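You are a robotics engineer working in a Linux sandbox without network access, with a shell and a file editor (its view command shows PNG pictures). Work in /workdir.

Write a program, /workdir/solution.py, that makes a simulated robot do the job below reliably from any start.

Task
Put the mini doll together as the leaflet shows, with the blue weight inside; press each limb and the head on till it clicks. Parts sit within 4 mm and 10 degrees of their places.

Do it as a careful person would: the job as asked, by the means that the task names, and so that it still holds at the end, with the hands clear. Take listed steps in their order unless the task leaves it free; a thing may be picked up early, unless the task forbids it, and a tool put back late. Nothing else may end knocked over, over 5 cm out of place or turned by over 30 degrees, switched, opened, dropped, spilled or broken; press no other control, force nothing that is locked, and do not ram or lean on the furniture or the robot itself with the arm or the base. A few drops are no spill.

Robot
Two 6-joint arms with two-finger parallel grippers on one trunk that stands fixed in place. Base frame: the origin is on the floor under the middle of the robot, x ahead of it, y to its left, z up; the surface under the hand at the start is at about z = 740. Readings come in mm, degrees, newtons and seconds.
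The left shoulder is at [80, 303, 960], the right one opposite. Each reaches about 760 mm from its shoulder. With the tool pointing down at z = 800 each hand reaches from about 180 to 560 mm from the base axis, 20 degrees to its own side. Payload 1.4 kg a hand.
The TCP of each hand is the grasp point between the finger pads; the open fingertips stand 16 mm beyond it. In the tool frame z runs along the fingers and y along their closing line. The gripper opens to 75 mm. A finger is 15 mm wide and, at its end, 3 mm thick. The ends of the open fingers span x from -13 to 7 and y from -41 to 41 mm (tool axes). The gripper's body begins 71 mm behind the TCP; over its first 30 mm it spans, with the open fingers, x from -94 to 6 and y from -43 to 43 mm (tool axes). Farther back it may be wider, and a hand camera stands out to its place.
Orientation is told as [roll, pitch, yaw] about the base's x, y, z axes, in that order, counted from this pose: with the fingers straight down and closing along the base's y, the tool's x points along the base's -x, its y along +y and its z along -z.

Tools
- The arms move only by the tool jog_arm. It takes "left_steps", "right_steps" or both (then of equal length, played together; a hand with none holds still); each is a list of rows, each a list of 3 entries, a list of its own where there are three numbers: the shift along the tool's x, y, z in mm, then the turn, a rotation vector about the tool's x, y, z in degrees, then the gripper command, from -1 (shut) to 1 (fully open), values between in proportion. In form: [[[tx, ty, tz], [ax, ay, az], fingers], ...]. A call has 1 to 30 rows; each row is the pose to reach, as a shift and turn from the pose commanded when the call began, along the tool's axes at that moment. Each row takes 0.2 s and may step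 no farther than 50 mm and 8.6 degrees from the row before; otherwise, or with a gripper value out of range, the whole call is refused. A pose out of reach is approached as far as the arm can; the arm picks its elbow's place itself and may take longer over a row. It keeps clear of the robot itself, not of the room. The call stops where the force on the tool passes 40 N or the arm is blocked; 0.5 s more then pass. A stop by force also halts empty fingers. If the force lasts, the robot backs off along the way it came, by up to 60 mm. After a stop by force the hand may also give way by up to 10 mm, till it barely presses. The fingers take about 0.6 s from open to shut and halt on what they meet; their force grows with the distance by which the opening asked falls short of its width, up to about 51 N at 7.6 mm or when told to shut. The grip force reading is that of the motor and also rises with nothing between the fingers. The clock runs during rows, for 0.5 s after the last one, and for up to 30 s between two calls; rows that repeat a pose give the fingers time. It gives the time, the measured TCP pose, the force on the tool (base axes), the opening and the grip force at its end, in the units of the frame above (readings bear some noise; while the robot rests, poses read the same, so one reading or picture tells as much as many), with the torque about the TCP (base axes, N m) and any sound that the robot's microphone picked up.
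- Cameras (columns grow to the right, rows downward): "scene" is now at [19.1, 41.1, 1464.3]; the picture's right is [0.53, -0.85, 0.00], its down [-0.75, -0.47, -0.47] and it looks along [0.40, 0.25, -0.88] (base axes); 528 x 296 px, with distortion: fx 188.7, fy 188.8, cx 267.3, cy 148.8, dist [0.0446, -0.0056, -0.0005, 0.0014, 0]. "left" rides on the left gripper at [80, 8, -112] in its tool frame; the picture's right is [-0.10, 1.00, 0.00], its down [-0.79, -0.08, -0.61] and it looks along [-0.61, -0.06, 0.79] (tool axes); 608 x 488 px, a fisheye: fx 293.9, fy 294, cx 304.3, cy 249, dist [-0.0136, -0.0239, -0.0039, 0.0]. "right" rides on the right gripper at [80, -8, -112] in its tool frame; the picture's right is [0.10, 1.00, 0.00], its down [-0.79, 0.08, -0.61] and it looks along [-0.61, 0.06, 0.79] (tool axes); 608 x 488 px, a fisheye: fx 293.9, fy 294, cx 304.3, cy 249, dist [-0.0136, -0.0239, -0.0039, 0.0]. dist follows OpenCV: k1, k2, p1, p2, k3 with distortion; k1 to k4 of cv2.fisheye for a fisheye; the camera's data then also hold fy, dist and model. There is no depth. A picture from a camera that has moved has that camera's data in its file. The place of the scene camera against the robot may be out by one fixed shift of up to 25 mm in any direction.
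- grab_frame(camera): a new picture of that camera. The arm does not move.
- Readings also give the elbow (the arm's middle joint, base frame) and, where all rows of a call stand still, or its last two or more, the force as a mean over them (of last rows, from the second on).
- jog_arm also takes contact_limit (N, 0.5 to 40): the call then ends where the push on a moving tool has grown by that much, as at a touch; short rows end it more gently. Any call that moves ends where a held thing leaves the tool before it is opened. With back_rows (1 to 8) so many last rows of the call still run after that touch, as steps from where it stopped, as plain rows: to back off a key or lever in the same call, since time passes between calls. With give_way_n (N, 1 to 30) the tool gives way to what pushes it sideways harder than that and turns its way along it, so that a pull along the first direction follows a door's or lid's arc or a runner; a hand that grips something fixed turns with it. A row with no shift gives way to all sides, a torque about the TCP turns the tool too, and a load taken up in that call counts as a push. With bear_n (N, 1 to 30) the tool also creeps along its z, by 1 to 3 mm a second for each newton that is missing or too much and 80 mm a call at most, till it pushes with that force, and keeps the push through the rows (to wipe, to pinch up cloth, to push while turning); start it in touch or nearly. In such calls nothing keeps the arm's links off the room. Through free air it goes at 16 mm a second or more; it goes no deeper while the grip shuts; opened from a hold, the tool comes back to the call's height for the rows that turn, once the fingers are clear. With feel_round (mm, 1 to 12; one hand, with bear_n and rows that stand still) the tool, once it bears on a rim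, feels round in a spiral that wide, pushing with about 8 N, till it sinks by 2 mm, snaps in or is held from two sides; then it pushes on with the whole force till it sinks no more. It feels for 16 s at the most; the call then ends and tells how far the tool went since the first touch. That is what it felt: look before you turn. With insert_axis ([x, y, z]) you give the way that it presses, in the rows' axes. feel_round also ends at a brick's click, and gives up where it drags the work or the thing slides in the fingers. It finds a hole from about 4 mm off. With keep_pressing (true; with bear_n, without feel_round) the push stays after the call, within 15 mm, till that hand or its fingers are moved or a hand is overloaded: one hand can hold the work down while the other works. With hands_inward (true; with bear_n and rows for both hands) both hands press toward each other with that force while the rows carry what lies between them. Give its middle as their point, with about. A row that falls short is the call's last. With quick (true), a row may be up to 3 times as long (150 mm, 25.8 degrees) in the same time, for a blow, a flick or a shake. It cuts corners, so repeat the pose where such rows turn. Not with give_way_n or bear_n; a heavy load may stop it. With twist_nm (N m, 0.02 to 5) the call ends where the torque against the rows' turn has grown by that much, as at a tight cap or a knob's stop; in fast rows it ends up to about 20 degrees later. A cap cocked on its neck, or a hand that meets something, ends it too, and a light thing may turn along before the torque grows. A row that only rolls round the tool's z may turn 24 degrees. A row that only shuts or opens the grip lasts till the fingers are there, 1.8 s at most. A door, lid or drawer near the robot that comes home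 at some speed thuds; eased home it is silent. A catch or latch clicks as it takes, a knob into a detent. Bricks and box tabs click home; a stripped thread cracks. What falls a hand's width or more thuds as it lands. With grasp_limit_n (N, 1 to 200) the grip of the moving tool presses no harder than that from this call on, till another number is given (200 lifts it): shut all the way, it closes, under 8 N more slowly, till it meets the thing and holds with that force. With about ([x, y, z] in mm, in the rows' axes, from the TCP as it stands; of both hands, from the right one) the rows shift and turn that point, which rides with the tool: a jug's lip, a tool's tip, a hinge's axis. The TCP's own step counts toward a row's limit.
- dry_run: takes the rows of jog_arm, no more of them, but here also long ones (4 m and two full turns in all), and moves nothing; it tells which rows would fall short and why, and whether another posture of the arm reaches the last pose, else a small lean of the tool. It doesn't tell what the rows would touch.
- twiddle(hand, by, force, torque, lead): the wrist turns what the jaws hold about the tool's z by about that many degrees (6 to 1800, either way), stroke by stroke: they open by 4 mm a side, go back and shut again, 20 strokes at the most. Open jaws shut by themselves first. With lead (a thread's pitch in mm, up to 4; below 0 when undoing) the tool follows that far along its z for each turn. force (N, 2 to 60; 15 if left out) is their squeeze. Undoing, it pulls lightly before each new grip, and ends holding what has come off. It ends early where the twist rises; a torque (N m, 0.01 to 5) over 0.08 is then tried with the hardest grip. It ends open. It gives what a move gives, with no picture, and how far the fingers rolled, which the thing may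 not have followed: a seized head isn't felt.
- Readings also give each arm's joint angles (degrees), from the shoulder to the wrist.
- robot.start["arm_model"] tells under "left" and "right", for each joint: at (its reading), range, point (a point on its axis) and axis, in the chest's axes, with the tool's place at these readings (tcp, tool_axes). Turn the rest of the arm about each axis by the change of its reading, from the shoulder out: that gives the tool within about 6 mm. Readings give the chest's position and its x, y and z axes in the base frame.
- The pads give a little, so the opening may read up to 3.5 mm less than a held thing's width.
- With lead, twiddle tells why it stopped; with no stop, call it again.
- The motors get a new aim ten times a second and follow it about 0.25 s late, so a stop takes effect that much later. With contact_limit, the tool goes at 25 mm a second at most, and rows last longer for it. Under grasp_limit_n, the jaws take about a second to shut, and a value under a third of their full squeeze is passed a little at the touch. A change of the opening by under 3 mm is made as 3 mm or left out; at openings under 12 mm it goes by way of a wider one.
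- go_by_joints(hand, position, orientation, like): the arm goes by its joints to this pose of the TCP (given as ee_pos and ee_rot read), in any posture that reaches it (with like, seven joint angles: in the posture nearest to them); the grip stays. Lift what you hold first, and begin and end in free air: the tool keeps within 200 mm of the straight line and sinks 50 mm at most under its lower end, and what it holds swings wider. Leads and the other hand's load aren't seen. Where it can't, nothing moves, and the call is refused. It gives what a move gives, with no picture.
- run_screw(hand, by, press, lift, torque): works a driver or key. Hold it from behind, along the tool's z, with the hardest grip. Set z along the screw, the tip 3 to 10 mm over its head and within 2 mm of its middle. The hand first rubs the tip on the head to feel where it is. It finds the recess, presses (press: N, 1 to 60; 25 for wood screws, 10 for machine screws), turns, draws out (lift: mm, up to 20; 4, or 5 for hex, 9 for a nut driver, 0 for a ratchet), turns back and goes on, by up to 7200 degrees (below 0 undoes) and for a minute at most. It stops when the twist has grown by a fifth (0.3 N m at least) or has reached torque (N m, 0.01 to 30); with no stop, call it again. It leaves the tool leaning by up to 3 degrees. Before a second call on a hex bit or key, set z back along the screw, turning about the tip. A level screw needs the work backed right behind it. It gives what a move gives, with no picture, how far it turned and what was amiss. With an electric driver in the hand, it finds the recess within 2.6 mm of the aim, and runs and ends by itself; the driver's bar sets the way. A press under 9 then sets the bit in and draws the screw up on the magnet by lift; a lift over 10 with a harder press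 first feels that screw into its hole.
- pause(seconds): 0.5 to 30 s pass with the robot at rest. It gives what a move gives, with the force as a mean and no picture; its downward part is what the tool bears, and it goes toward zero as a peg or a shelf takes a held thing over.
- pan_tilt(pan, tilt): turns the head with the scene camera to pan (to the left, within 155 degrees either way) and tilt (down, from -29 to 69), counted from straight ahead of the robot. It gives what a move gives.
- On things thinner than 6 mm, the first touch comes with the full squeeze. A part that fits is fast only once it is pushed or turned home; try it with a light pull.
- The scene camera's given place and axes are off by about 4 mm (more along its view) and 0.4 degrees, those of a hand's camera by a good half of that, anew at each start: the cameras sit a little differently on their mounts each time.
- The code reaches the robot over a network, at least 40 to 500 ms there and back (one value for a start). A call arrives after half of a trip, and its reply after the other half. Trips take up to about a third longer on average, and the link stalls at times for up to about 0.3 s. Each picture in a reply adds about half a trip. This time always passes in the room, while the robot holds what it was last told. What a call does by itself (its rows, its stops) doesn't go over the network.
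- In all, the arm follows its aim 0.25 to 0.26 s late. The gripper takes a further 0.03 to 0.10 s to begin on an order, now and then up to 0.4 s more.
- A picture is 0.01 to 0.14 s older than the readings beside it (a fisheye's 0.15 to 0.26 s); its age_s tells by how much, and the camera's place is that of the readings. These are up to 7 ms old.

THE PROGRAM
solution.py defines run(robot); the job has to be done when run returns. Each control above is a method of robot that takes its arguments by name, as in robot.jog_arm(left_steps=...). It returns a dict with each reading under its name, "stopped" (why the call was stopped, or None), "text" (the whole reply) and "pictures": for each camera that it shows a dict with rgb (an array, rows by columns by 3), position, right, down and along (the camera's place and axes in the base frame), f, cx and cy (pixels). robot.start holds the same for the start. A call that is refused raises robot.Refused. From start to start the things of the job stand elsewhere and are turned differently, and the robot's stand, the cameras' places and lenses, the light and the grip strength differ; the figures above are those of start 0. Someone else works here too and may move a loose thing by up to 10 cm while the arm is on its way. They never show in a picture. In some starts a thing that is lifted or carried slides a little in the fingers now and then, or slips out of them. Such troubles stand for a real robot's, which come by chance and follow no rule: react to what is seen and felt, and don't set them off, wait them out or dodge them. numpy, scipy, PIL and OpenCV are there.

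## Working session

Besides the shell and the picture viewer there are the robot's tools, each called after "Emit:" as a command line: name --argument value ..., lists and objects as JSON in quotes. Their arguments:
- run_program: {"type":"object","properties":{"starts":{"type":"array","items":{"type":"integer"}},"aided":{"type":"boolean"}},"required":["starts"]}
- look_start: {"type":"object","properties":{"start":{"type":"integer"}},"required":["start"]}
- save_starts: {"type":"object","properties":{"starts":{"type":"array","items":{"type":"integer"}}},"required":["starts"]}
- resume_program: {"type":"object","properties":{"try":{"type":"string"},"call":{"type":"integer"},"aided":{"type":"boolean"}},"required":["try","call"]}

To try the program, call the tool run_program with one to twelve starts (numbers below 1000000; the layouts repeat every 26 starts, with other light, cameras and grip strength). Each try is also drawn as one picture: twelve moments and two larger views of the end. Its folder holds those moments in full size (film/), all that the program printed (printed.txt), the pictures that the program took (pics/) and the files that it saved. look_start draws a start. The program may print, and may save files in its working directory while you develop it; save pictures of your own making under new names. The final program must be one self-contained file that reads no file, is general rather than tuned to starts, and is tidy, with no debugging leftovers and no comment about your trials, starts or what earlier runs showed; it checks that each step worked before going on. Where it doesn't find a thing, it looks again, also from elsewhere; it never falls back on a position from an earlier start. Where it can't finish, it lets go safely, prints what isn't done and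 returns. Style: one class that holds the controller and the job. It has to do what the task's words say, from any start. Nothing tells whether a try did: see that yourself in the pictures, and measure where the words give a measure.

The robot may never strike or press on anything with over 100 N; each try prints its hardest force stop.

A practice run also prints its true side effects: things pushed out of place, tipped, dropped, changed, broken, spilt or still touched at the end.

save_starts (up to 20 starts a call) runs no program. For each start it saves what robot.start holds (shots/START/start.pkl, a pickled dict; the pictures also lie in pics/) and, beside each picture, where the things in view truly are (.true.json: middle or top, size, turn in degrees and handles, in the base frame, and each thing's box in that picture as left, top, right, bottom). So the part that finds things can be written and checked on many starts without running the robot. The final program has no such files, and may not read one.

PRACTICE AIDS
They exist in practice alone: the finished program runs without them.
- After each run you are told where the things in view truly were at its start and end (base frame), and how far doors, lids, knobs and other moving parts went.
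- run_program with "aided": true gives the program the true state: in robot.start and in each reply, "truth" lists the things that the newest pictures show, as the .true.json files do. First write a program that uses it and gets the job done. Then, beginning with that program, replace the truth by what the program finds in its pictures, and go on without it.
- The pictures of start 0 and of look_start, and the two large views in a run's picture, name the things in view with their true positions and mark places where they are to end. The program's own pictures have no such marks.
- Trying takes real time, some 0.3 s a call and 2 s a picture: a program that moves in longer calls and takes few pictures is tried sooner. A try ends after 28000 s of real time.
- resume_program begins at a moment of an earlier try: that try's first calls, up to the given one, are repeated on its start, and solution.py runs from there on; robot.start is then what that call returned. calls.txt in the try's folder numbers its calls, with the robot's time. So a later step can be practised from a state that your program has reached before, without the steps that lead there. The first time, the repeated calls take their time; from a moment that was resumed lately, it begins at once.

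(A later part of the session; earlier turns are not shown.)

```bash
cd /workdir; cat src/a_geometry.py src/b_models.py
```

```text
"""Puts the mini doll together: weight, legs, arms, head and soother.

Millimetres, degrees and newtons throughout. A pose is a 4 x 4 matrix, a twist
is a shift followed by a rotation vector.
"""
from types import SimpleNamespace as Record

import cv2
import numpy as np
from scipy import ndimage
from scipy.interpolate import PchipInterpolator
from scipy.spatial import ConvexHull

RAD = np.pi / 180
TABLE = 740.0
UP = np.array([0.0, 0.0, 1.0])


# ------------------------------------------------------------------ geometry

def norm(v):
    return np.linalg.norm(v, axis=-1)


def unit(v):
    return np.asarray(v, float) / (norm(v)[..., None] + 1e-12)


def wrap(angle):
    return (angle + 180) % 360 - 180


def azimuth(v):
    return np.arctan2(v[..., 1], v[..., 0]) / RAD


def turn(axis, angle):
    """Pose(s) of a rotation about the x (0), y (1) or z (2) axis."""
    angle = np.asarray(angle, float) * RAD
    i, j = (axis + 1) % 3, (axis + 2) % 3
    m = np.zeros(angle.shape + (4, 4))
    m[..., axis, axis] = m[..., 3, 3] = 1
    m[..., i, i] = m[..., j, j] = np.cos(angle)
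    m[..., j, i] = np.sin(angle)
    m[..., i, j] = -np.sin(angle)
    return m


def shift(*p):
    """Pose(s) of a shift, given as one vector or as x, y, z."""
    p = np.asarray(p[0], float) if len(p) == 1 else np.stack(np.broadcast_arrays(*p), -1)
    m = np.zeros(p.shape[:-1] + (4, 4)) + np.eye(4)
    m[..., :3, 3] = p
    return m


def inverse(m):
    return np.linalg.inv(m)


def apply(m, p):
    return np.asarray(p, float) @ np.swapaxes(m[..., :3, :3], -1, -2) + (
        m[..., None, :3, 3] if np.ndim(p) > 1 else m[..., :3, 3])


def pose_of(twist):
    m = shift(twist[:3])
    m[:3, :3] = cv2.Rodrigues(np.asarray(twist[3:], float) * RAD)[0]
    return m


def twist_of(m):
    return np.r_[m[:3, 3], cv2.Rodrigues(m[:3, :3].copy())[0].ravel() / RAD]


def about(centre, twist):
    """Pose that shifts a point and turns about it."""
    return shift(centre) @ pose_of(twist) @ shift(-np.asarray(centre))


def twist_about(centre, m):
    return twist_of(shift(-np.asarray(centre)) @ m @ shift(centre))


def adjoint(m):
    """Takes twists from the frame m to the frame in which m is given."""
    a = np.zeros((6, 6))
    a[:3, :3] = a[3:, 3:] = m[:3, :3]
    a[:3, 3:] = np.cross(m[:3, 3], m[:3, :3].T).T * RAD
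    return a


def between(a, b, n):
    """n poses on the straight way from a to b, ending at b."""
    step = twist_of(inverse(a) @ b)
    return np.array([a @ pose_of(step * k / n) for k in range(1, n + 1)])


# ------------------------------------------------------------------ the arms

SIDE = {"left": 1, "right": -1}
OTHER = {"left": "right", "right": "left"}
DOWN = np.diag([-1.0, 1.0, -1.0, 1.0])
JOINT_LOW = np.array([-148, -88, 18, -88, 2, -118.0])
JOINT_HIGH = np.array([173, 118, 175, 88, 178, 118.0])
STIFFNESS = np.array([80, 80, 80, 10, 10, 10.0]) * RAD     # N m per degree
DEAD_BAND = np.array([0.25, 0.5, 0.45, 0.35, 0.42, 0.33])     # lag of a joint by friction
WRIST_TO_TCP = np.array([44, 0, 166.3])
OPEN = 75.0


def tool_pose(point, tilt, heading):
    """Fingers down, tilted towards the heading, closing level across it."""
    return shift(point) @ turn(2, heading) @ turn(1, -np.asarray(tilt)) @ DOWN


def links(hand, q):
    """Frames of the six joints and of the tool."""
    s, q = SIDE[hand], np.moveaxis(np.asarray(q, float), -1, 0)
    frames = [shift(60, 300 * s, 960) @ turn(2, -s * q[0])]
    for step in (shift(20, 0, 0) @ turn(1, q[1]), shift(0, 0, 264) @ turn(1, q[2] - 90),
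                 shift(245, 0, 60) @ turn(1, q[3] - 90),
                 shift(0, 0, -74) @ turn(0, s * (q[4] - 90)), turn(2, s * q[5]),
                 DOWN @ shift(WRIST_TO_TCP)):
        frames.append(frames[-1] @ step)
    return frames


def forward(hand, q):
    return links(hand, q)[-1]


def joint_twists(hand, q):
    """Twist about the base's origin of a degree of each joint, as columns."""
    s = SIDE[hand]
    frames = links(hand, q)
    axes = np.array([f[:3, i] * sign for f, i, sign in
                     zip(frames, (2, 1, 1, 1, 0, 2), (-s, 1, 1, 1, s, s))])
    points = np.array([f[:3, 3] for f in frames[:6]])
    return np.hstack([np.cross(points, axes) * RAD, axes]).T


def backward(hand, tool):
    """Joint angles for the tool pose(s); out of reach, the elbow comes out below its limit."""
    s = SIDE[hand]
    wrist = apply(tool, -WRIST_TO_TCP) - [60, 300 * s, 960]
    swing = azimuth(wrist)
    r = turn(2, -swing) @ tool @ DOWN
    pitch = np.arctan2(r[..., 0, 2], r[..., 2, 2])
    x = np.hypot(wrist[..., 0], wrist[..., 1]) + 74 * np.sin(pitch) - 20
    z = wrist[..., 2] + 74 * np.cos(pitch)
    upper, lower = 264, np.hypot(245, 60)
    bend = np.arccos(np.clip((x * x + z * z - upper ** 2 - lower ** 2) / (2 * upper * lower), -1, 1))
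    q2 = (np.arctan2(x, z) - np.arctan2(lower * np.sin(bend), upper + lower * np.cos(bend))) / RAD
    q3 = (bend + np.arctan2(60, 245)) / RAD
    return np.stack([-s * swing, q2, q3, wrap(pitch / RAD - q2 - q3 + 180),
                     90 - s * np.arcsin(np.clip(r[..., 1, 2], -1, 1)) / RAD,
                     s * np.arctan2(r[..., 1, 0], r[..., 1, 1]) / RAD], -1)


def joint_margin(q):
    return np.minimum(q - JOINT_LOW, JOINT_HIGH - q).min(-1)


def hand_balls(opening):
    """Balls (x, y, z, radius) in the tool frame that cover the hand; the fingers come first."""
    finger = [(4, 1.5, 12.5, 3.6), (3, 2, 7, 4.2), (-2, 2, 7, 4.2), (2.5, 2.5, 0, 4.8), (-6, 2.5, 0, 5.5),
              (2, 3, -9, 5.5), (-6, 3, -9, 6), (-14, 3, -9, 6), (1, 4.5, -20, 7), (-11, 4.5, -20, 7.5),
              (-22, 4, -20, 7), (-1, 7, -33, 9), (-17, 7, -33, 10), (-33, 6, -33, 9), (-3, 11, -50, 12),
              (-24, 11, -50, 13), (-46, 9, -48, 11), (-66, 9, -56, 10), (-86, 9, -62, 10),
              (-4, 11, -65, 11), (-26, 11, -65, 12), (-48, 11, -65, 12)]
    balls = [(x, s * (y + opening / 2), z, r) for s in (1, -1) for x, y, z, r in finger]
    balls += [(x, y, -80, 16) for x in (-8, -32, -56, -80) for y in (-32, -11, 11, 32)]
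    balls += [(-44, 0, z, 33) for z in (-105, -135, -165)] + [(-85, 0, -103, 24)]
    balls += [(83, 0, -116, 22), (58, 0, -122, 11), (38, 0, -124, 11), (16, 0, -126, 12), (-4, 0, -128, 12)]
    return np.array(balls, float)


def hand_hulls(opening):
    """Planes of the convex pieces of the hand that can hide things, in the tool frame."""
    pieces = [[(x, y, z) for x in (-94, 8) for y in (-50, 50) for z in (-57, -95)],
              [(x, y, z) for x in (-80, -12) for y in (-32, 32) for z in (-95, -230)],
              [(x, y, z) for x in (-20, 72) for y in (-10, 10) for z in (-115, -135)]]
    edge = [(8.5, 17.5, 4), (-2, 17.5, 4), (8.5, -10, 9), (8.5, -57, 25), (-68, -57, 22)]
    for s in (1, -1):
        pieces.append([(x, s * (opening / 2 + y), z) for x, z, thick in edge for y in (-1, thick)])
    return [ConvexHull(p).equations for p in pieces]


# ------------------------------------------------------- shapes of the parts
# The torso, head, weight and soother stand on their origin, with x to the doll's
# front. A limb has its origin in the mouth of its socket, x away from the torso.

SKIN, WHITE, HAIR, BLUE, TEAL, HOLE = range(1, 7)
VOXEL = 0.7


def smooth(rows, n):
    k = np.arange(len(rows))
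    return PchipInterpolator(k, np.asarray(rows, float))(np.linspace(0, k[-1], n * k[-1] + 1))


def loft(centres, u, v, n):
    """Closed grid of points through rings with these centres and half axes."""
    a = np.arange(n)[:, None] * 2 * np.pi / n
    grid = centres[:, None] + (1 + (np.pi / n) ** 2 / 3) * (np.cos(a) * u[:, None] + np.sin(a) * v[:, None])
    ends = [centres[i] + (grid[i] - centres[i]) * 0.01 for i in (0, -1)]
    return np.concatenate([ends[0][None], grid, ends[1][None]])


def lathe(rows, n):
    """Rings about z from rows of z, half x[, half y[, centre x]]."""
    rows = np.asarray(rows, float).T
    zero = 0 * rows[0]
    return loft(np.c_[rows[3] if len(rows) > 3 else zero, zero, rows[0]],
                np.c_[rows[1], zero, zero], np.c_[zero, rows[min(2, len(rows) - 1)], zero], n)


def egg(centre, radii, n=20):
    a = np.linspace(0.12, np.pi - 0.12, n // 2 + 1)
    return lathe(np.c_[-np.cos(a), np.sin(a)], n) * radii + centre


def stud(seat, radius):
    """A flat boss with its white peg."""
    rows = [(-10, radius), (-5, radius), (-2.5, radius), (-0.6, radius), (0, radius - 0.6),
            (0, 4.62), (2.4, 4.6), (4.8, 4.6), (7.1, 3.3)]
    return apply(seat @ turn(1, 90), lathe(rows, 28)), [SKIN] * 6 + [WHITE] * 4


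HIP = {s: shift(24.55, 15.8 * s, 14.8) @ turn(2, 22.25 * s) for s in (1, -1)}
SHOULDER = {s: shift(2.94, 28.15 * s, 67.9) @ turn(2, 76.64 * s) for s in (1, -1)}


def torso_shape():
    nappy = smooth([(2, 22.83, 25.82), (9.9, 24.13, 27.95), (17.9, 24.79, 28.53),
                    (26.8, 25.75, 29.13), (35.68, 24.98, 28.96)], 3)
    chest = smooth([(35.98, 24.73, 28.31), (44.7, 24.11, 28.04), (55.6, 23.45, 27.19),
                    (66.5, 22.52, 26.55), (74.5, 21.98, 24.87), (80.4, 21.29, 22.99),
                    (85.4, 18.1, 18.48), (88.4, 16.29, 16.03)], 3)
    neck = [(91.4, 13.73, 13.73), (94.3, 13.73, 13.73), (95.3, 12.22, 12.22), (95.3, 11.13, 11.13)]
    body = lathe(np.vstack([nappy, chest, neck]), 72)
    colours = [WHITE] * (len(nappy) + 1) + [SKIN] * (len(chest) + 3) + [HOLE]
    return ([(body, colours)] + [stud(seat, 12.24) for seat in HIP.values()]
            + [stud(seat, 10.26) for seat in SHOULDER.values()])


def leg_shape():
    rows = smooth([(0, 13.6, 13.63, 0), (6.9, 13.83, 13.85, 0), (14.7, 13.86, 13.92, -0.09),
                   (23.6, 13.69, 13.6, -0.12), (32.4, 12.25, 12.33, -0.85), (41.3, 11.32, 11.08, -1.95),
                   (49.2, 10.56, 10.59, -3), (57, 9.33, 9.26, -3.88), (64.9, 8.02, 7.97, -4.9),
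                   (72.7, 7.09, 7.06, -5.77)], 4)
    shank = apply(turn(1, 90) @ turn(2, 180), lathe(np.vstack([(0, 4.8, 4.8, 0), rows]), 40))
    return [(shank, [HOLE] + [SKIN] * (len(rows) + 1)),
            (egg((74.24, 0, 3.31), (6.27, 8.66, 16.88), 32), SKIN),
            (egg((75.12, 0, 15.84), (2.98, 8.43, 4.53), 16), SKIN)]


def arm_shape(side):
    rows = smooth([(0, 0, 0, 10.65, 10.68, 0), (7.25, 0, 0, 10.73, 10.82, 0),
                   (14.49, -0.09, 0.04, 10.97, 10.87, 2), (21.74, 0.67, 0.07, 10.52, 10.46, 12),
                   (29.2, 3.01, 0.11, 10.12, 9.94, 40), (29.61, 6.16, 0.24, 9.83, 9.68, 68),
                   (32.79, 18.63, 0.59, 8.42, 8.25, 78), (35.37, 27.95, 0.86, 7.46, 7.16, 80),
                   (36.46, 36.23, 1.29, 6.94, 6.67, 80), (36.36, 41.49, 1.44, 7.05, 8.04, 80)], 4)
    rows = np.vstack([(0, 0, 0, 4.8, 4.8, 0), rows])
    bend, zero = rows[:, 5] * RAD, 0 * rows[:, 0]
    limb = loft(rows[:, :3], np.c_[-np.sin(bend), np.cos(bend), zero] * rows[:, 3:4],
                np.c_[zero, zero, rows[:, 4]], 36)
    pieces = [(limb, [HOLE] + [SKIN] * len(rows)),
              (egg((36.41, 41.98, 1.39), (7.03, 8.98, 7.89)), SKIN),
              (egg((36.15, 48.15, 1.68), (5.22, 2.28, 9.05)), SKIN),
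              (egg((31.09, 44.75, 2.11), (3.77, 2.57, 5.21)), SKIN)]
    return [(grid * [1, -side, 1], colour) for grid, colour in pieces]


def head_shape():
    ball = egg((0, 0, 0), (1, 1, 1), 72)
    x, y, z = np.moveaxis(ball, 2, 0)
    bulge = -0.16 * x * z - 0.55 * z * (1 - z * z) - 0.08 * x * y * y + 0.6 * z * y * y
    skull = ball * ((29.93, 27.18, 30.61) + bulge[..., None]) + (1.12, 0, 36.43)
    pieces = [(lathe(np.c_[[0, 4, 8, 12, 17], np.linspace(17.72, 18.6, 5)], 48), SKIN), (skull, HAIR),
              (egg((9.14, 0, 22.37), (20.44, 22.37, 20.6), 48), SKIN),
              (egg((17.79, 0, 10.72), (6.76, 8.56, 8.96), 24), SKIN),
              (egg((28.52, 0, 27.36), (5.27, 4.53, 3.39), 16), SKIN),
              (egg((32.08, 0, 17.85), (2.96, 4.81, 2.63), 16), SKIN)]
    for s in (1, -1):
        pieces += [(egg((16.36, 10.66 * s, 21.24), (11.3, 10.26, 11.69), 24), SKIN),
                   (egg((0, 27 * s, 29.83), (4.78, 3.17, 7.06), 24), SKIN)]
    return pieces


def weight_shape():
    return [(lathe([(0, 9.4)] + [(z, 10.35) for z in np.linspace(1, 79.9, 21)] + [(80.9, 9.4)], 36), BLUE)]


def soother_shape():
    return [(lathe([(0, 10), (1.8, 10.16), (3.4, 6.8), (4.8, 4.55), (9.7, 4.3), (14.5, 4.1)], 32), TEAL)]


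def mesh_edges(grid, colours):
    """Per edge: middle, the normals and colours of its two faces, length, way across it."""
    beside = np.roll(grid, -1, 1)
    normal = unit(np.cross(beside[1:] - grid[:-1], grid[1:] - beside[:-1]))
    centre = (grid[1:] + grid[:-1] + beside[1:] + beside[:-1]) / 4
    normal *= np.sign(((centre - centre.mean((0, 1))) * normal).sum())
    along = [(grid[1:] + grid[:-1]) / 2, np.roll(normal, 1, 1), normal, colours, colours,
             norm(grid[1:] - grid[:-1]), centre - np.roll(centre, 1, 1)]
    around = [(grid + beside)[1:-1] / 2, normal[:-1], normal[1:], colours[:-1], colours[1:],
              norm(beside - grid)[1:-1], centre[1:] - centre[:-1]]
    return [np.concatenate([x.reshape(-1, *x.shape[2:]) for x in pair]) for pair in zip(along, around)]


def fill_voxels(model, grid, colours):
    points, labels = [], []
    closed = np.concatenate([grid, grid[:, :1]], 1)
    for a, b, colour in zip(closed, closed[1:], colours[:, 0]):
        band = np.linspace(a, b, int(norm(b - a).max() / VOXEL * 2) + 2)
        steps = int(norm(np.diff(band, axis=1)).max() / VOXEL * 2) + 2
        points.append(np.linspace(band[:, :-1], band[:, 1:], steps).reshape(-1, 3))
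        labels.append(np.full(len(points[-1]), colour))
    index = ((np.concatenate(points) - model.corner) / VOXEL).astype(int)
    low, high = index.min(0) - 1, index.max(0) + 2
    piece = np.zeros(high - low, np.uint8)
    piece[tuple((index - low).T)] = np.concatenate(labels)
    piece[ndimage.binary_fill_holes(piece > 0) & (piece == 0)] = np.bincount(colours.ravel()).argmax()
    room = model.voxels[tuple(map(slice, low, high))]
    room[room == 0] = piece[room == 0]


def build_model(pieces, balls):
    """Edges for the outline, voxels for what a part hides, balls for keeping clear of it."""
    pieces = [(grid, np.broadcast_to(np.reshape(colour, (-1, 1)), (len(grid) - 1, grid.shape[1])))
              for grid, colour in pieces]
    columns = [np.concatenate(c) for c in zip(*[mesh_edges(*piece) for piece in pieces])]
    model = Record(**dict(zip(("point", "normal1", "normal2", "colour1", "colour2", "length", "across"), columns)))
    low, high = model.point.min(0), model.point.max(0)
    model.middle, model.corner = (low + high) / 2, low - 3
    model.radius = norm(model.point - model.middle).max() + 1
    model.voxels = np.zeros(np.ceil((high - low + 6) / VOXEL).astype(int), np.uint8)
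    for piece in pieces:
        fill_voxels(model, *piece)
    model.balls = np.array(balls, float)
    return model


def build_models():
    pegs = [(*apply(seat, (2, 0, 0)), 6) for seat in (*HIP.values(), *SHOULDER.values())]
    models = {
        "torso": build_model(torso_shape(), [(0, y, z, r) for y in (-4, 4) for z, r in
                                             ((14, 25), (30, 26), (50, 24), (68, 22))] + [(0, 0, 85, 16)] + pegs),
        "leg": build_model(leg_shape(), [(6, 0, 0, 14), (21, 0, 0, 14), (36, 0, -1, 12), (49, 0, -3, 11),
                                         (61, 0, -4, 9), (73, 0, -4, 9), (74, 0, 11, 9)]),
        "head": build_model(head_shape(), [(1, 0, 36, 31), (0, 0, 8, 19), (16, 0, 20, 19)]),
        "weight": build_model(weight_shape(), [(0, 0, z, 11.5) for z in np.linspace(7, 74, 6)]),
        "soother": build_model(soother_shape(), [(0, 0, 2, 10), (0, 0, 10, 5)])}
    for name, s in SIDE.items():
        models[name + " arm"] = build_model(arm_shape(s), [
            (5, 0, 0, 11), (16, 0, 0, 11), (28, -3 * s, 0, 10.5), (32, -16 * s, 0, 9),
            (35, -29 * s, 1, 8), (36, -42 * s, 1, 9)])
    return models
```

```bash
cd /workdir; cat src/c_vision.py
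```

```text
# -------------------------------------------------------------------- vision

FOCAL = 294.0      # misfits are counted in pixels of a hand camera


def soft(x):
    return 1 / (1 + np.exp(-np.clip(x, -30, 30)))


def table_colour(rgb):
    """Median colour of the green table top, or None where too little of it shows."""
    small = cv2.blur(rgb, (5, 5))[::3, ::3].astype(float)
    green = (small[..., 1] > 1.05 * small[..., [0, 2]].max(2)) & (small[..., 1] > 50)
    if green.sum() < 500:
        return None
    return np.median(small[green] / small[green][:, 1:2], 0) * np.median(small[green][:, 1])


def camera_pose(picture):
    z = unit(picture["along"])
    x = unit(np.cross(picture["down"], z))
    pose = shift(picture["position"])
    pose[:3, :3] = np.c_[x, np.cross(z, x), z]
    return pose


def make_view(picture, table):
    """Lens data and, for each colour of the parts, how much each pixel looks like it."""
    view = Record(focal=np.array([picture["f"], picture["fy"]]), centre=np.array([picture["cx"], picture["cy"]]),
                  lens=picture["dist"], fisheye=picture["model"] == "fisheye", rgb=picture["rgb"])
    image = (picture["rgb"] * (np.array([0.84, 1, 0.84]) * table[1] / table)).astype(np.float32)
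    r, g, b = cv2.split(image)
    view.tone = cv2.merge([0.12 * (r + g + b), r - g, 0.5 * (g - b)])
    r, g, b = cv2.split(cv2.GaussianBlur(image, (0, 0), 0.7))
    red, blue = np.log((r + 4) / (g + 4)), np.log((b + 4) / (g + 4))
    light = (r + g + b) / np.float32(2.68 * table[1])
    skin = soft((red - 0.27) / 0.04) * soft((-blue - 0.14) / 0.05)
    grey = soft((0.2 - red) / 0.04) * soft((red + 0.095) / 0.02) * soft((blue + 0.28) / 0.05)
    view.like = {
        SKIN: skin,
        HAIR: np.maximum(skin, soft((red - 0.1) / 0.05) * soft((1 - light) / 0.1) * soft((-blue - 0.05) / 0.05)),
        WHITE: grey * soft((light - 0.45) / 0.08) * soft((0.12 - blue) / 0.04),
        BLUE: soft((blue - 0.03) / 0.035) * soft((-red - 0.14) / 0.04),
        TEAL: soft((-red - 0.3) / 0.035) * soft((blue + 0.2) / 0.04) * soft((0.1 - blue) / 0.04),
        HOLE: np.clip(0.3 - 0.9 * np.log(light + 0.02), 0, 3) * soft((red - 0.1) / 0.05)}
    view.green = (soft((-red - 0.06) / 0.025) * soft((-blue - 0.04) / 0.03) * soft((red + 0.36) / 0.03)
                  * soft((light - 0.13) / 0.03))
    view.pink = soft((red - 0.27) / 0.04) * soft((blue + 0.08) / 0.03)
    view.dark = grey * soft((0.62 - light) / 0.06)
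    view.black = grey * soft((0.42 - light) / 0.05)
    return view


def project(view, p):
    """Pixels of points in the camera frame."""
    k, xy, z = view.lens, p[..., :2], p[..., 2:]
    if view.fisheye:
        r = norm(xy)[..., None] + 1e-9
        t = np.arctan2(r, z)
        xy = xy / r * np.where(t < 1.45, t * np.polyval([*k[3::-1], 1], t * t), 9)
    else:
        xy = np.clip(xy / np.maximum(z, 1e-3), -3, 3)
        x, y = xy[..., :1], xy[..., 1:]
        r2 = x * x + y * y
        xy = xy * np.polyval([k[4], k[1], k[0], 1], r2) + np.concatenate(
            [2 * k[2] * x * y + k[3] * (r2 + 2 * x * x), k[2] * (r2 + 2 * y * y) + 2 * k[3] * x * y], -1)
    return view.centre + view.focal * xy


def in_picture(view, uv, border=1):
    inside = ((uv > border) & (uv < np.array(view.green.shape[::-1]) - 1 - border)).all(-1)
    return inside & (norm(uv - view.centre) < 301 - border) if view.fisheye else inside


def sample(image, uv):
    if uv.ndim == 2:
        return sample(image, uv[:, None])[:, 0]
    uv = uv.astype(np.float32)
    return cv2.remap(image, uv[..., 0], uv[..., 1], cv2.INTER_LINEAR)


def cast_on_model(model, pose, rays):
    """Distance and colour of what the camera's rays first hit of a part."""
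    eye, rays = inverse(pose)[:3, 3], rays @ pose[:3, :3]
    distance, colour = np.full(len(rays), np.inf), np.zeros(len(rays), np.uint8)
    middle = rays @ (model.middle - eye)
    near = np.flatnonzero(norm(model.middle - eye) ** 2 - middle ** 2 < model.radius ** 2)
    if len(near):
        t = middle[near, None] + np.arange(-model.radius, model.radius, 1.2)
        index = ((eye - model.corner + t[..., None] * rays[near, None]) / VOXEL).astype(int)
        index = np.clip(index, 0, np.array(model.voxels.shape) - 1)
        hits = model.voxels[index[..., 0], index[..., 1], index[..., 2]] * (t > 0)
        first = np.arange(len(near)), (hits > 0).argmax(1)
        colour[near] = hits[first]
        distance[near] = np.where(hits[first] > 0, t[first], np.inf)
    return distance, colour


def cast_on_hulls(hulls, rays):
    """Distance at which the camera's rays first enter one of these convex bodies."""
    distance = np.full(len(rays), np.inf)
    for planes in hulls:
        slope = rays @ planes[:, :3].T + 1e-12
        t = -planes[:, 3] / slope
        enter, leave = np.where(slope < 0, t, -np.inf).max(1), np.where(slope > 0, t, np.inf).min(1)
        distance = np.where((enter < leave) & (enter > 0), np.minimum(distance, enter), distance)
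    return distance


def outline(view, model, pose, around):
    """The points of a part's outline and markings that should show at this pose."""
    sight = model.point - inverse(pose)[:3, 3]
    facing1, facing2 = (sight * model.normal1).sum(1), (sight * model.normal2).sum(1)
    marking = (model.colour1 != model.colour2) & (facing1 < 0) & (facing2 < 0)
    k = np.flatnonzero(((facing1 * facing2 < 0) | marking) & (model.length > 0.15))
    facing1, facing2, marking, sight = facing1[k], facing2[k], marking[k], unit(sight[k])
    colour1, colour2, across = model.colour1[k], model.colour2[k], model.across[k]

    tangent = unit(np.cross(across, model.normal1[k] + model.normal2[k]))
    sideways = np.cross(tangent, sight)
    sideways *= np.sign((sideways * across).sum(1) * np.where((colour1 == WHITE) | (colour2 == HOLE), -1, 1))[:, None]
    outward = np.abs(facing2)[:, None] * model.normal1[k] + np.abs(facing1)[:, None] * model.normal2[k]
    outward = unit(np.where(marking[:, None], sideways, outward))
    hole = (colour1 == HOLE) | (colour2 == HOLE)
    colour = np.where(marking, np.where(hole, HOLE, SKIN), np.where(facing1 < 0, colour1, colour2))
    length = model.length[k] * np.abs((tangent * np.cross(outward, sight)).sum(1))

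    point, outward = apply(pose, model.point[k]), outward @ pose[:3, :3].T
    depth, rays = norm(point), unit(point + 1.3 * outward)
    distance, behind = np.full(len(k), np.inf), np.zeros(len(k), int)
    for other, place in [(model, pose)] + around.parts:
        d, c = cast_on_model(other, place, rays)
        behind, distance = np.where(d < distance, c, behind), np.minimum(distance, d)
    alike = (behind == colour) | (np.isin(behind, (SKIN, HAIR, HOLE)) & np.isin(colour, (SKIN, HAIR)))
    swap = (colour == WHITE) & (behind == SKIN)
    colour, behind = np.where(swap, SKIN, colour), np.where(swap, WHITE, behind)
    outward[swap] *= -1
    frontal = -np.maximum(facing1, facing2) / depth > 0.25
    shows = np.where(marking, (distance > depth - 5) & ((behind == WHITE) | hole) & frontal,
                     (distance > depth - 1.5) & ~alike)
    shows &= (cast_on_hulls(around.hulls, rays) > depth) & in_picture(view, project(view, point), 6)
    by_hand = cast_on_hulls([planes - [0, 0, 0, 5] for planes in around.hulls], rays[shows]) < depth[shows] + 40
    return Record(local=model.point[k][shows], point=point[shows], outward=outward[shows], colour=colour[shows],
                  behind=behind[shows], length=np.minimum(length * FOCAL / depth, 4)[shows], by_hand=by_hand)


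def find_edges(view, line, reach):
    """Seeks the edge within so many pixels of each outline point; notes its plane and how sure it is."""
    sight = unit(line.point)
    steps = np.arange(-reach - 5, reach + 5.01, 0.5)
    uv = project(view, sight[:, None] + steps[:, None] * line.outward[:, None] / FOCAL)
    like = np.zeros(uv.shape[:2], np.float32)
    for colour in np.unique(line.colour):
        like[line.colour == colour] = sample(view.like[colour], uv[line.colour == colour])
    tone, inside = sample(view.tone, uv), in_picture(view, uv)
    rows, j = np.arange(len(sight)), np.arange(8, len(steps) - 8)

    def mean(values, first, last):
        return sum(values[:, j + t] for t in range(first, last + 1)) / (last - first + 1)

    change = mean(tone, -4, -2) - mean(tone, 2, 4)
    within = mean(like, -6, -3)
    score = np.maximum(np.clip(within - mean(like, 3, 6), 0, 1) * norm(change) / (norm(change) + 10),
                       np.clip(within, 0, 1) * 0.5 * soft((norm(change) - 9) / 2)) * inside[:, j - 8] * inside[:, j + 8]
    best = (score * np.exp(-0.5 * (steps[j] / (reach + 1)) ** 2)).argmax(1)
    slope = np.einsum("ijk,ik->ij", tone[:, :-2] - tone[:, 2:], unit(change[rows, best]))
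    window = j[best, None] + np.arange(-3, 4)
    window = window[rows, slope[rows[:, None], window - 1].argmax(1), None] + np.arange(-3, 4)
    slope = slope[rows[:, None], window - 1]
    slope = np.clip(slope - 0.4 * slope.max(1, keepdims=True), 0, None) + 1e-9
    line.offset = (slope * steps[window]).sum(1) / slope.sum(1)
    line.plane = line.outward - line.offset[:, None] / FOCAL * sight
    finger = np.where((line.behind == WHITE)[:, None], sample(view.black, uv), sample(view.dark, uv))
    line.clear = 1 - line.by_hand * mean(finger, 3, 8)[rows, best]
    line.sure = np.clip((score[rows, best] * line.clear - 0.15) / 0.3, 0, 1)


def fit_part(view, model, expected, spread, around, start=None, reaches=(8, 5, 3, 2, 2)):
    """Pose in the camera frame at which a part's outline lies on the picture's edges.

    Twists are taken about the part's middle. Besides the pose, the result holds what
    the picture alone says there (information, gradient) and the share that matches.
    """
    pose = expected if start is None else start
    prior = np.linalg.inv(spread)
    anchor = apply(expected, model.middle)
    for reach in reaches:
        line = outline(view, model, pose, around)
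        if len(line.point) < 8:
            return Record(pose=pose, match=0.0, shown=0.0, matched=0.0, oddness=0.0)
        find_edges(view, line, reach)
        scale = max(0.4, reach / 4)
        for power in (1, 1.5, 1.5, None):
            point, middle = apply(pose, line.local), apply(pose, model.middle)
            slope = FOCAL / norm(point)[:, None] * line.plane
            misfit = (slope * point).sum(1)
            slope = np.c_[slope, np.cross(point - middle, slope) * RAD]
            weight = line.sure * line.length / (1 + (misfit / scale) ** 2) ** (power or 1.5) / (6 * scale ** 2)
            information, gradient = slope.T @ (slope * weight[:, None]), slope.T @ (weight * misfit)
            away = twist_about(anchor, pose @ inverse(expected))
            if power:
                pose = about(middle, -np.linalg.solve(information + prior, gradient + prior @ away)) @ pose
    shown = (line.length * np.maximum(line.clear, 0.3)).sum()
    matched = (line.sure * line.length * np.exp(-(misfit / 1.5) ** 2)).sum()
    return Record(pose=pose, information=information, gradient=gradient, shown=shown, matched=matched,
                  match=matched / (shown + 1e-9), oddness=away @ prior @ away)
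```

```bash
cd /workdir; cat src/d_core.py
```

```text
# ------------------------------------------------------------------- the job

KINDS = ("torso", "head", "weight", "leg", "leg", "left arm", "right arm", "soother")
STATES = 36 + 6 * len(KINDS)
SLACK = np.array([1.3] * 3 + [0.35] * 3)       # what joint offsets leave unexplained of a hand's pose
REST = {kind: np.eye(4) for kind in KINDS}     # how a part lies on the table
REST["leg"] = shift(0, 0, 13.6)
for _name, _s in SIDE.items():
    REST[_name + " arm"] = shift(0, 0, 12.4) @ turn(1, 3.5) @ turn(0, 3.4 * _s)
SCATTER = np.array([0.08, 0.15, 0.25, 0.25, 0.12, 0.1])    # of a joint's rest after a small move
JOINT_SETS = [np.flatnonzero(k >> np.arange(6) & 1) for k in range(1, 64)]


class DollMaker:
    """Keeps one Kalman estimate of the arms' errors and the parts' poses, and works by it."""

    def __init__(self, robot):
        self.robot = robot
        self.models = build_models()
        self.covariance = np.zeros((STATES, STATES))
        self.parts = [Record(kind=kind, model=self.models[kind], slot=slice(36 + 6 * i, 42 + 6 * i), pose=None,
                             parent=None, fit=None, index=i) for i, kind in enumerate(KINDS)]
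        self.torso, self.head, self.weight = self.parts[:3]
        self.soother = self.parts[-1]
        self.hands = [Record(name=name, slot=slice(18 * i, 18 * i + 18), q=None, offsets=np.zeros(6),
                             slack=np.eye(4), asked=OPEN, bias=np.zeros(6), band=DEAD_BAND.copy(),
                             table=None, index=i) for i, name in enumerate(SIDE)]
        self.note(robot.start)
        for hand in self.hands:
            hand.command = forward(hand.name, hand.q)
            hand.mount = inverse(hand.command) @ camera_pose(robot.start["pictures"][hand.name])
            self.covariance[hand.slot, hand.slot] = np.diag(
                np.r_[[1.4] * 3, [2.8] * 3, SLACK, [1.6] * 3, [0.25] * 3] ** 2)

    def other(self, hand):
        return self.hands[1 - hand.index]

    # -------------------------------------------------------------- estimate

    def note(self, reply):
        """Takes in the readings of a reply; the farther an arm went, the less is known of its slack."""
        for hand in self.hands:
            if hand.name + "_ee_pos" not in reply:
                continue
            roll, pitch, yaw = reply[hand.name + "_ee_rot"]
            q = backward(hand.name, shift(reply[hand.name + "_ee_pos"])
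                         @ turn(2, yaw) @ turn(1, pitch) @ turn(0, roll) @ DOWN)
            if hand.q is not None:
                kept = np.exp(-norm(q - hand.q) / 120)
                k = np.arange(6, 12) + hand.slot.start
                hand.slack = pose_of(kept * twist_of(hand.slack))
                self.covariance[k] *= kept
                self.covariance[:, k] *= kept
                self.covariance[k, k] += (1 - kept ** 2) * SLACK ** 2
            hand.q = q
            hand.opening = reply[hand.name + "_grip_width"]
            hand.force = np.array(reply[hand.name + "_contact_force"])
        return reply

    def locate(self, thing, camera=False):
        """Pose of a hand, its camera or a part, and how it moves with the estimate."""
        if thing is None:
            return np.eye(4), np.zeros((6, STATES))
        if hasattr(thing, "kind"):
            pose, moves = self.locate(thing.parent)
            pose = pose @ thing.pose
            moves[:, thing.slot] += adjoint(pose)
            return pose, moves
        tool, moves = self.where(thing), np.zeros((6, STATES))
        pose = tool @ thing.mount if camera else tool
        moves[:, thing.slot] = np.hstack([joint_twists(thing.name, thing.q + thing.offsets),
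                                          adjoint(tool), adjoint(pose) * camera])
        return pose, moves

    def where(self, thing):
        if thing is None:
            return np.eye(4)
        if hasattr(thing, "kind"):
            return self.where(thing.parent) @ thing.pose
        return forward(thing.name, thing.q + thing.offsets) @ thing.slack

    def update(self, moves, information, gradient):
        """Kalman step for a measure that depends on the estimate by moves; gives the measure's change."""
        cross = self.covariance @ moves.T
        gain = cross @ np.linalg.inv(np.eye(len(moves)) + information @ moves @ cross)
        step = -gain @ gradient
        self.covariance -= gain @ information @ cross.T
        self.covariance = (self.covariance + self.covariance.T) / 2
        for hand in self.hands:
            offsets, slack, mount = step[hand.slot].reshape(3, 6)
            hand.offsets = hand.offsets + offsets
            hand.slack, hand.mount = hand.slack @ pose_of(slack), hand.mount @ pose_of(mount)
        for part in self.known():
            part.pose = part.pose @ pose_of(step[part.slot])
        return moves @ step

    def known(self):
        return [part for part in self.parts if part.pose is not None]

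    def loosen(self, part, mm, degrees):
        """The part may have moved by about so much (numbers or triples in its own axes)."""
        lever = adjoint(shift(part.model.middle))
        spread = np.r_[np.broadcast_to(mm, 3), np.broadcast_to(degrees, 3)]
        self.covariance[part.slot, part.slot] += lever @ np.diag(spread ** 2.0) @ lever.T

    def assume(self, part, parent, pose, mm, degrees):
        """Starts the estimate of a part anew."""
        part.parent, part.pose = parent, pose
        self.covariance[part.slot] = self.covariance[:, part.slot] = 0
        self.loosen(part, mm, degrees)

    def hand_over(self, part, parent):
        """From now on the part rides with this hand or part, or with none."""
        (pose, moves), (base, base_moves) = self.locate(part), self.locate(parent)
        change = np.eye(STATES)
        change[part.slot] = adjoint(inverse(pose)) @ (moves - base_moves)
        self.covariance = change @ self.covariance @ change.T
        part.parent, part.pose = parent, inverse(base) @ pose

    def put_on_table(self, part):
        """Tells the estimate that the part rests on the table."""
        for _ in range(2):
            pose, moves = self.locate(part)
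            foot = pose @ inverse(REST[part.kind])
            misfit = np.array([foot[2, 3] - TABLE, -foot[1, 2] / RAD, foot[0, 2] / RAD])
            information = np.diag(1 / np.array([0.4, *[2.0 if part.kind[-3:] in ("leg", "arm") else 0.4] * 2]) ** 2)
            self.update((adjoint(shift(-foot[:3, 3])) @ moves)[2:5], information, information @ misfit)

    # --------------------------------------------------------------- looking

    def snapshot(self, hand):
        picture = self.note(self.robot.grab_frame(camera=hand.name))["pictures"][hand.name]
        colour = table_colour(picture["rgb"])
        if colour is not None:
            hand.table = colour if hand.table is None else 0.6 * hand.table + 0.4 * colour
        view = make_view(picture, hand.table if hand.table is not None else np.array([100, 120, 100.0]))
        view.hand = hand
        return view

    def surroundings(self, view, part):
        """The other parts and the hands, in the frame of this view's camera."""
        to_camera = inverse(self.where(view.hand) @ view.hand.mount)
        return Record(parts=[(p.model, to_camera @ self.where(p)) for p in self.known() if p is not part],
                      hulls=[planes @ inverse(to_camera @ self.where(hand)) for hand in self.hands
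                             for planes in hand_hulls(hand.opening)])

    def expectation(self, view, part):
        """Pose of the part in the camera frame, and how its twist about its middle moves with the estimate."""
        (camera, camera_moves), (pose, moves) = self.locate(view.hand, camera=True), self.locate(part)
        seen = inverse(camera) @ pose
        return seen, adjoint(inverse(camera @ shift(apply(seen, part.model.middle)))) @ (moves - camera_moves)

    def match(self, view, part, tries=1):
        """Best fit of the part around where it is expected; several starts where that is unsure."""
        expected, moves = self.expectation(view, part)
        middle = apply(expected, part.model.middle)
        spread = moves @ self.covariance @ moves.T + np.diag([0.3] * 3 + [0.5] * 3) ** 2
        wobble = np.sqrt(np.trace(spread[:3, :3]) + np.trace(spread[3:, 3:]) * (0.6 * part.model.radius * RAD) ** 2)
        reach = np.clip(1.5 * wobble * FOCAL / norm(middle), 5, 30)
        reaches = [r for r in (30, 20, 13, 8, 5, 3, 2, 2) if r <= reach]
        around = self.surroundings(view, part)
        random = np.random.default_rng(0)
        best = None
        for k in range(max(tries, int(reach / 5))):
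            start = about(middle, random.multivariate_normal(np.zeros(6), spread) * (k > 0)) @ expected
            fit = fit_part(view, part.model, expected, spread, around, start, reaches)
            fit.merit = fit.match * min(1, fit.shown / 40) - 0.004 * fit.oddness
            if best is None or fit.merit > best.merit:
                best = fit
            if best.match > 0.85 and best.shown > 60 and best.oddness < 20:
                break
        return best

    def absorb(self, view, part, fit):
        """Updates the estimate with a fit, allowing for what is wrong in models and lenses."""
        expected, moves = self.expectation(view, part)
        middle = apply(fit.pose, part.model.middle)
        doubt = np.diag([0.1] * 3 + [0.3] * 3) ** 2
        doubt[:3, :3] += 0.004 ** 2 * np.outer(middle, middle)
        damping = np.linalg.inv(np.eye(6) + fit.information @ doubt)
        information, away = damping @ fit.information, twist_about(middle, expected @ inverse(fit.pose))
        away += self.update(moves, information, damping @ fit.gradient + information @ away)
        part.pose = (inverse(self.where(part.parent)) @ self.where(view.hand) @ view.hand.mount
                     @ about(middle, away) @ fit.pose)

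    def look(self, hand, *wanted):
        """Takes a picture and refines every part in it; tells whether the wanted parts are as expected."""
        view = self.snapshot(hand)
        to_camera = inverse(self.where(hand) @ hand.mount)
        middles = {p.index: apply(to_camera @ self.where(p), p.model.middle) for p in self.known()}
        for part in sorted(self.known(), key=lambda p: norm(middles[p.index]) / p.model.radius):
            part.fit, needed = None, any(part is p for p in wanted)
            middle = middles[part.index]
            if needed or (norm(middle) < 420 and in_picture(view, project(view, middle), 10)):
                part.fit = self.match(view, part, 3 if needed else 1)
                part.fit.good = part.fit.match > 0.48 and part.fit.matched > 25 and part.fit.oddness < 45
                if part.fit.good:
                    self.absorb(view, part, part.fit)
        self.view = view
        return all(part.fit.good for part in wanted)

    # ---------------------------------------------------------------- moving

    def joints_for(self, hand, tool):
        """The readings at which the tool truly has this pose."""
        return backward(hand.name, tool @ inverse(hand.slack)) - hand.offsets

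    def play(self, plans, **options):
        """Commands rows of joint angles, given as (hand, rows); False where the robot stopped by itself."""
        count = max(len(rows) for _, rows in plans)
        paths = [np.vstack([backward(hand.name, hand.command), rows] + [rows[-1:]] * (count - len(rows)))
                 for hand, rows in plans]
        while True:
            poses = [forward(hand.name, path) for (hand, _), path in zip(plans, paths)]
            steps = np.array([[twist_of(m) for m in inverse(p[:-1]) @ p[1:]] for p in poses])
            long = np.flatnonzero(((norm(steps[..., :3]) > 46) | (norm(steps[..., 3:]) > 8)).any(0))
            if not len(long):
                break
            paths = [np.insert(path, long + 1, (path[long] + path[long + 1]) / 2, 0) for path in paths]
        self.sounds = ""
        for first in range(1, len(paths[0]), 30):
            steps = {}
            for (hand, _), path in zip(plans, poses):
                twists = [twist_of(m) for m in inverse(hand.command) @ path[first:first + 30]]
                steps[hand.name + "_steps"] = [[t[:3].tolist(), t[3:].tolist(), float(2 * hand.asked / OPEN - 1)]
                                               for t in twists]
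                hand.command = path[first:first + 30][-1]
            reply = self.note(self.robot.jog_arm(**steps, **options))
            self.sounds += reply["text"]
            if reply["stopped"]:
                for hand, _ in plans:
                    hand.command = forward(hand.name, hand.q)
                return False
        return True

    def follow(self, hand, path, learn=True, extra=0.0):
        """Moves along a path of readings, leading each joint by its friction; in free air, learns the lag."""
        moving = np.diff(np.vstack([hand.q, path]), axis=0)
        way = np.where(np.abs(moving) > 0.01, np.sign(moving), 0)
        band = hand.band + [0, 0.5 * abs(np.sin(path[-1, 1] * RAD)), 0, 0, 0, 0]
        rows = path + hand.bias + way * (band + extra)
        done = self.play([(hand, np.vstack([rows, rows[-1:], rows[-1:]]))])
        if done and learn:
            short = np.clip(path[-1] - hand.q, -0.5, 0.5) * np.abs(way[-1])
            hand.bias = np.clip(hand.bias + 0.15 * short, -0.6, 0.6)
            hand.band = np.clip(hand.band + 0.08 * way[-1] * short, 0.1, 1.0)
        return done

    def slide(self, hand, *goals, step=12.0, learn=True):
        """Moves the tool in straight lines through these poses."""
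        poses = [self.where(hand)]
        for goal in goals:
            way = twist_of(inverse(poses[-1]) @ goal)
            poses += list(between(poses[-1], goal, int(max(norm(way[:3]), 3 * norm(way[3:])) / step) + 1))
        return self.follow(hand, self.joints_for(hand, np.array(poses[1:])), learn)

    def settle(self, hand, goal, within, point=(0, 0, 0), loose=None, tries=14):
        """Nudges the tool till this point of it is within so much of the goal, less strictly along loose."""
        weights = np.diag([1, 1, 1, 0.35, 0.35, 0.35])
        if loose is not None:
            weights[:3, :3] -= 0.6 * np.outer(loose, loose)
        extra, last = np.zeros(6), np.zeros(6)
        for _ in range(tries):
            tool = self.where(hand)
            centre = apply(tool, point)
            miss = weights @ twist_about(centre, goal @ inverse(tool))
            if norm(miss) < within:
                return True
            moves = weights @ adjoint(shift(-centre)) @ joint_twists(hand.name, hand.q + hand.offsets)
            scatter = (norm(moves.T) * SCATTER) ** 2
            best = np.inf
            for used in JOINT_SETS:
                trial = np.zeros(6)
                trial[used] = np.linalg.lstsq(moves[:, used], miss, rcond=1e-3)[0]
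                cost = norm(miss - moves @ trial) ** 2 + 0.25 * scatter[used].sum()
                if cost < best:
                    best, step = cost, trial
            before, extra = hand.q, extra * (step * last > 0)
            if not self.follow(hand, before + step * np.array([[0.3], [0.7], [1]]), False, extra - 0.1):
                break
            last = step
            extra = np.clip(extra + np.sign(step) * (before + step - hand.q), -0.2, 0.6)
        return False

    def anchor(self, hand, q):
        """Goes to these readings by joints, which also makes the commanded pose known exactly."""
        tool = forward(hand.name, q)
        r = tool @ DOWN
        angles = np.array([np.arctan2(r[2, 1], r[2, 2]), -np.arcsin(r[2, 0]), np.arctan2(r[1, 0], r[0, 0])]) / RAD
        self.note(self.robot.go_by_joints(hand=hand.name, position=tool[:3, 3].tolist(),
                                          orientation=angles.tolist(), like=np.insert(q, 2, 0).tolist()))
        hand.command, hand.bias = tool, np.zeros(6)

    def set_grip(self, hand, opening, **options):
        hand.asked = opening
        return self.play([(hand, np.array([backward(hand.name, hand.command)] * 4))], **options)

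    def loaded(self, hand, q, force, point):
        """Command at which the soft arm, standing at q, puts this force on a point."""
        moves = adjoint(shift(-point)) @ joint_twists(hand.name, q + hand.offsets)
        return q + hand.bias + moves[:3].T @ force / RAD / 1000 / STIFFNESS
```

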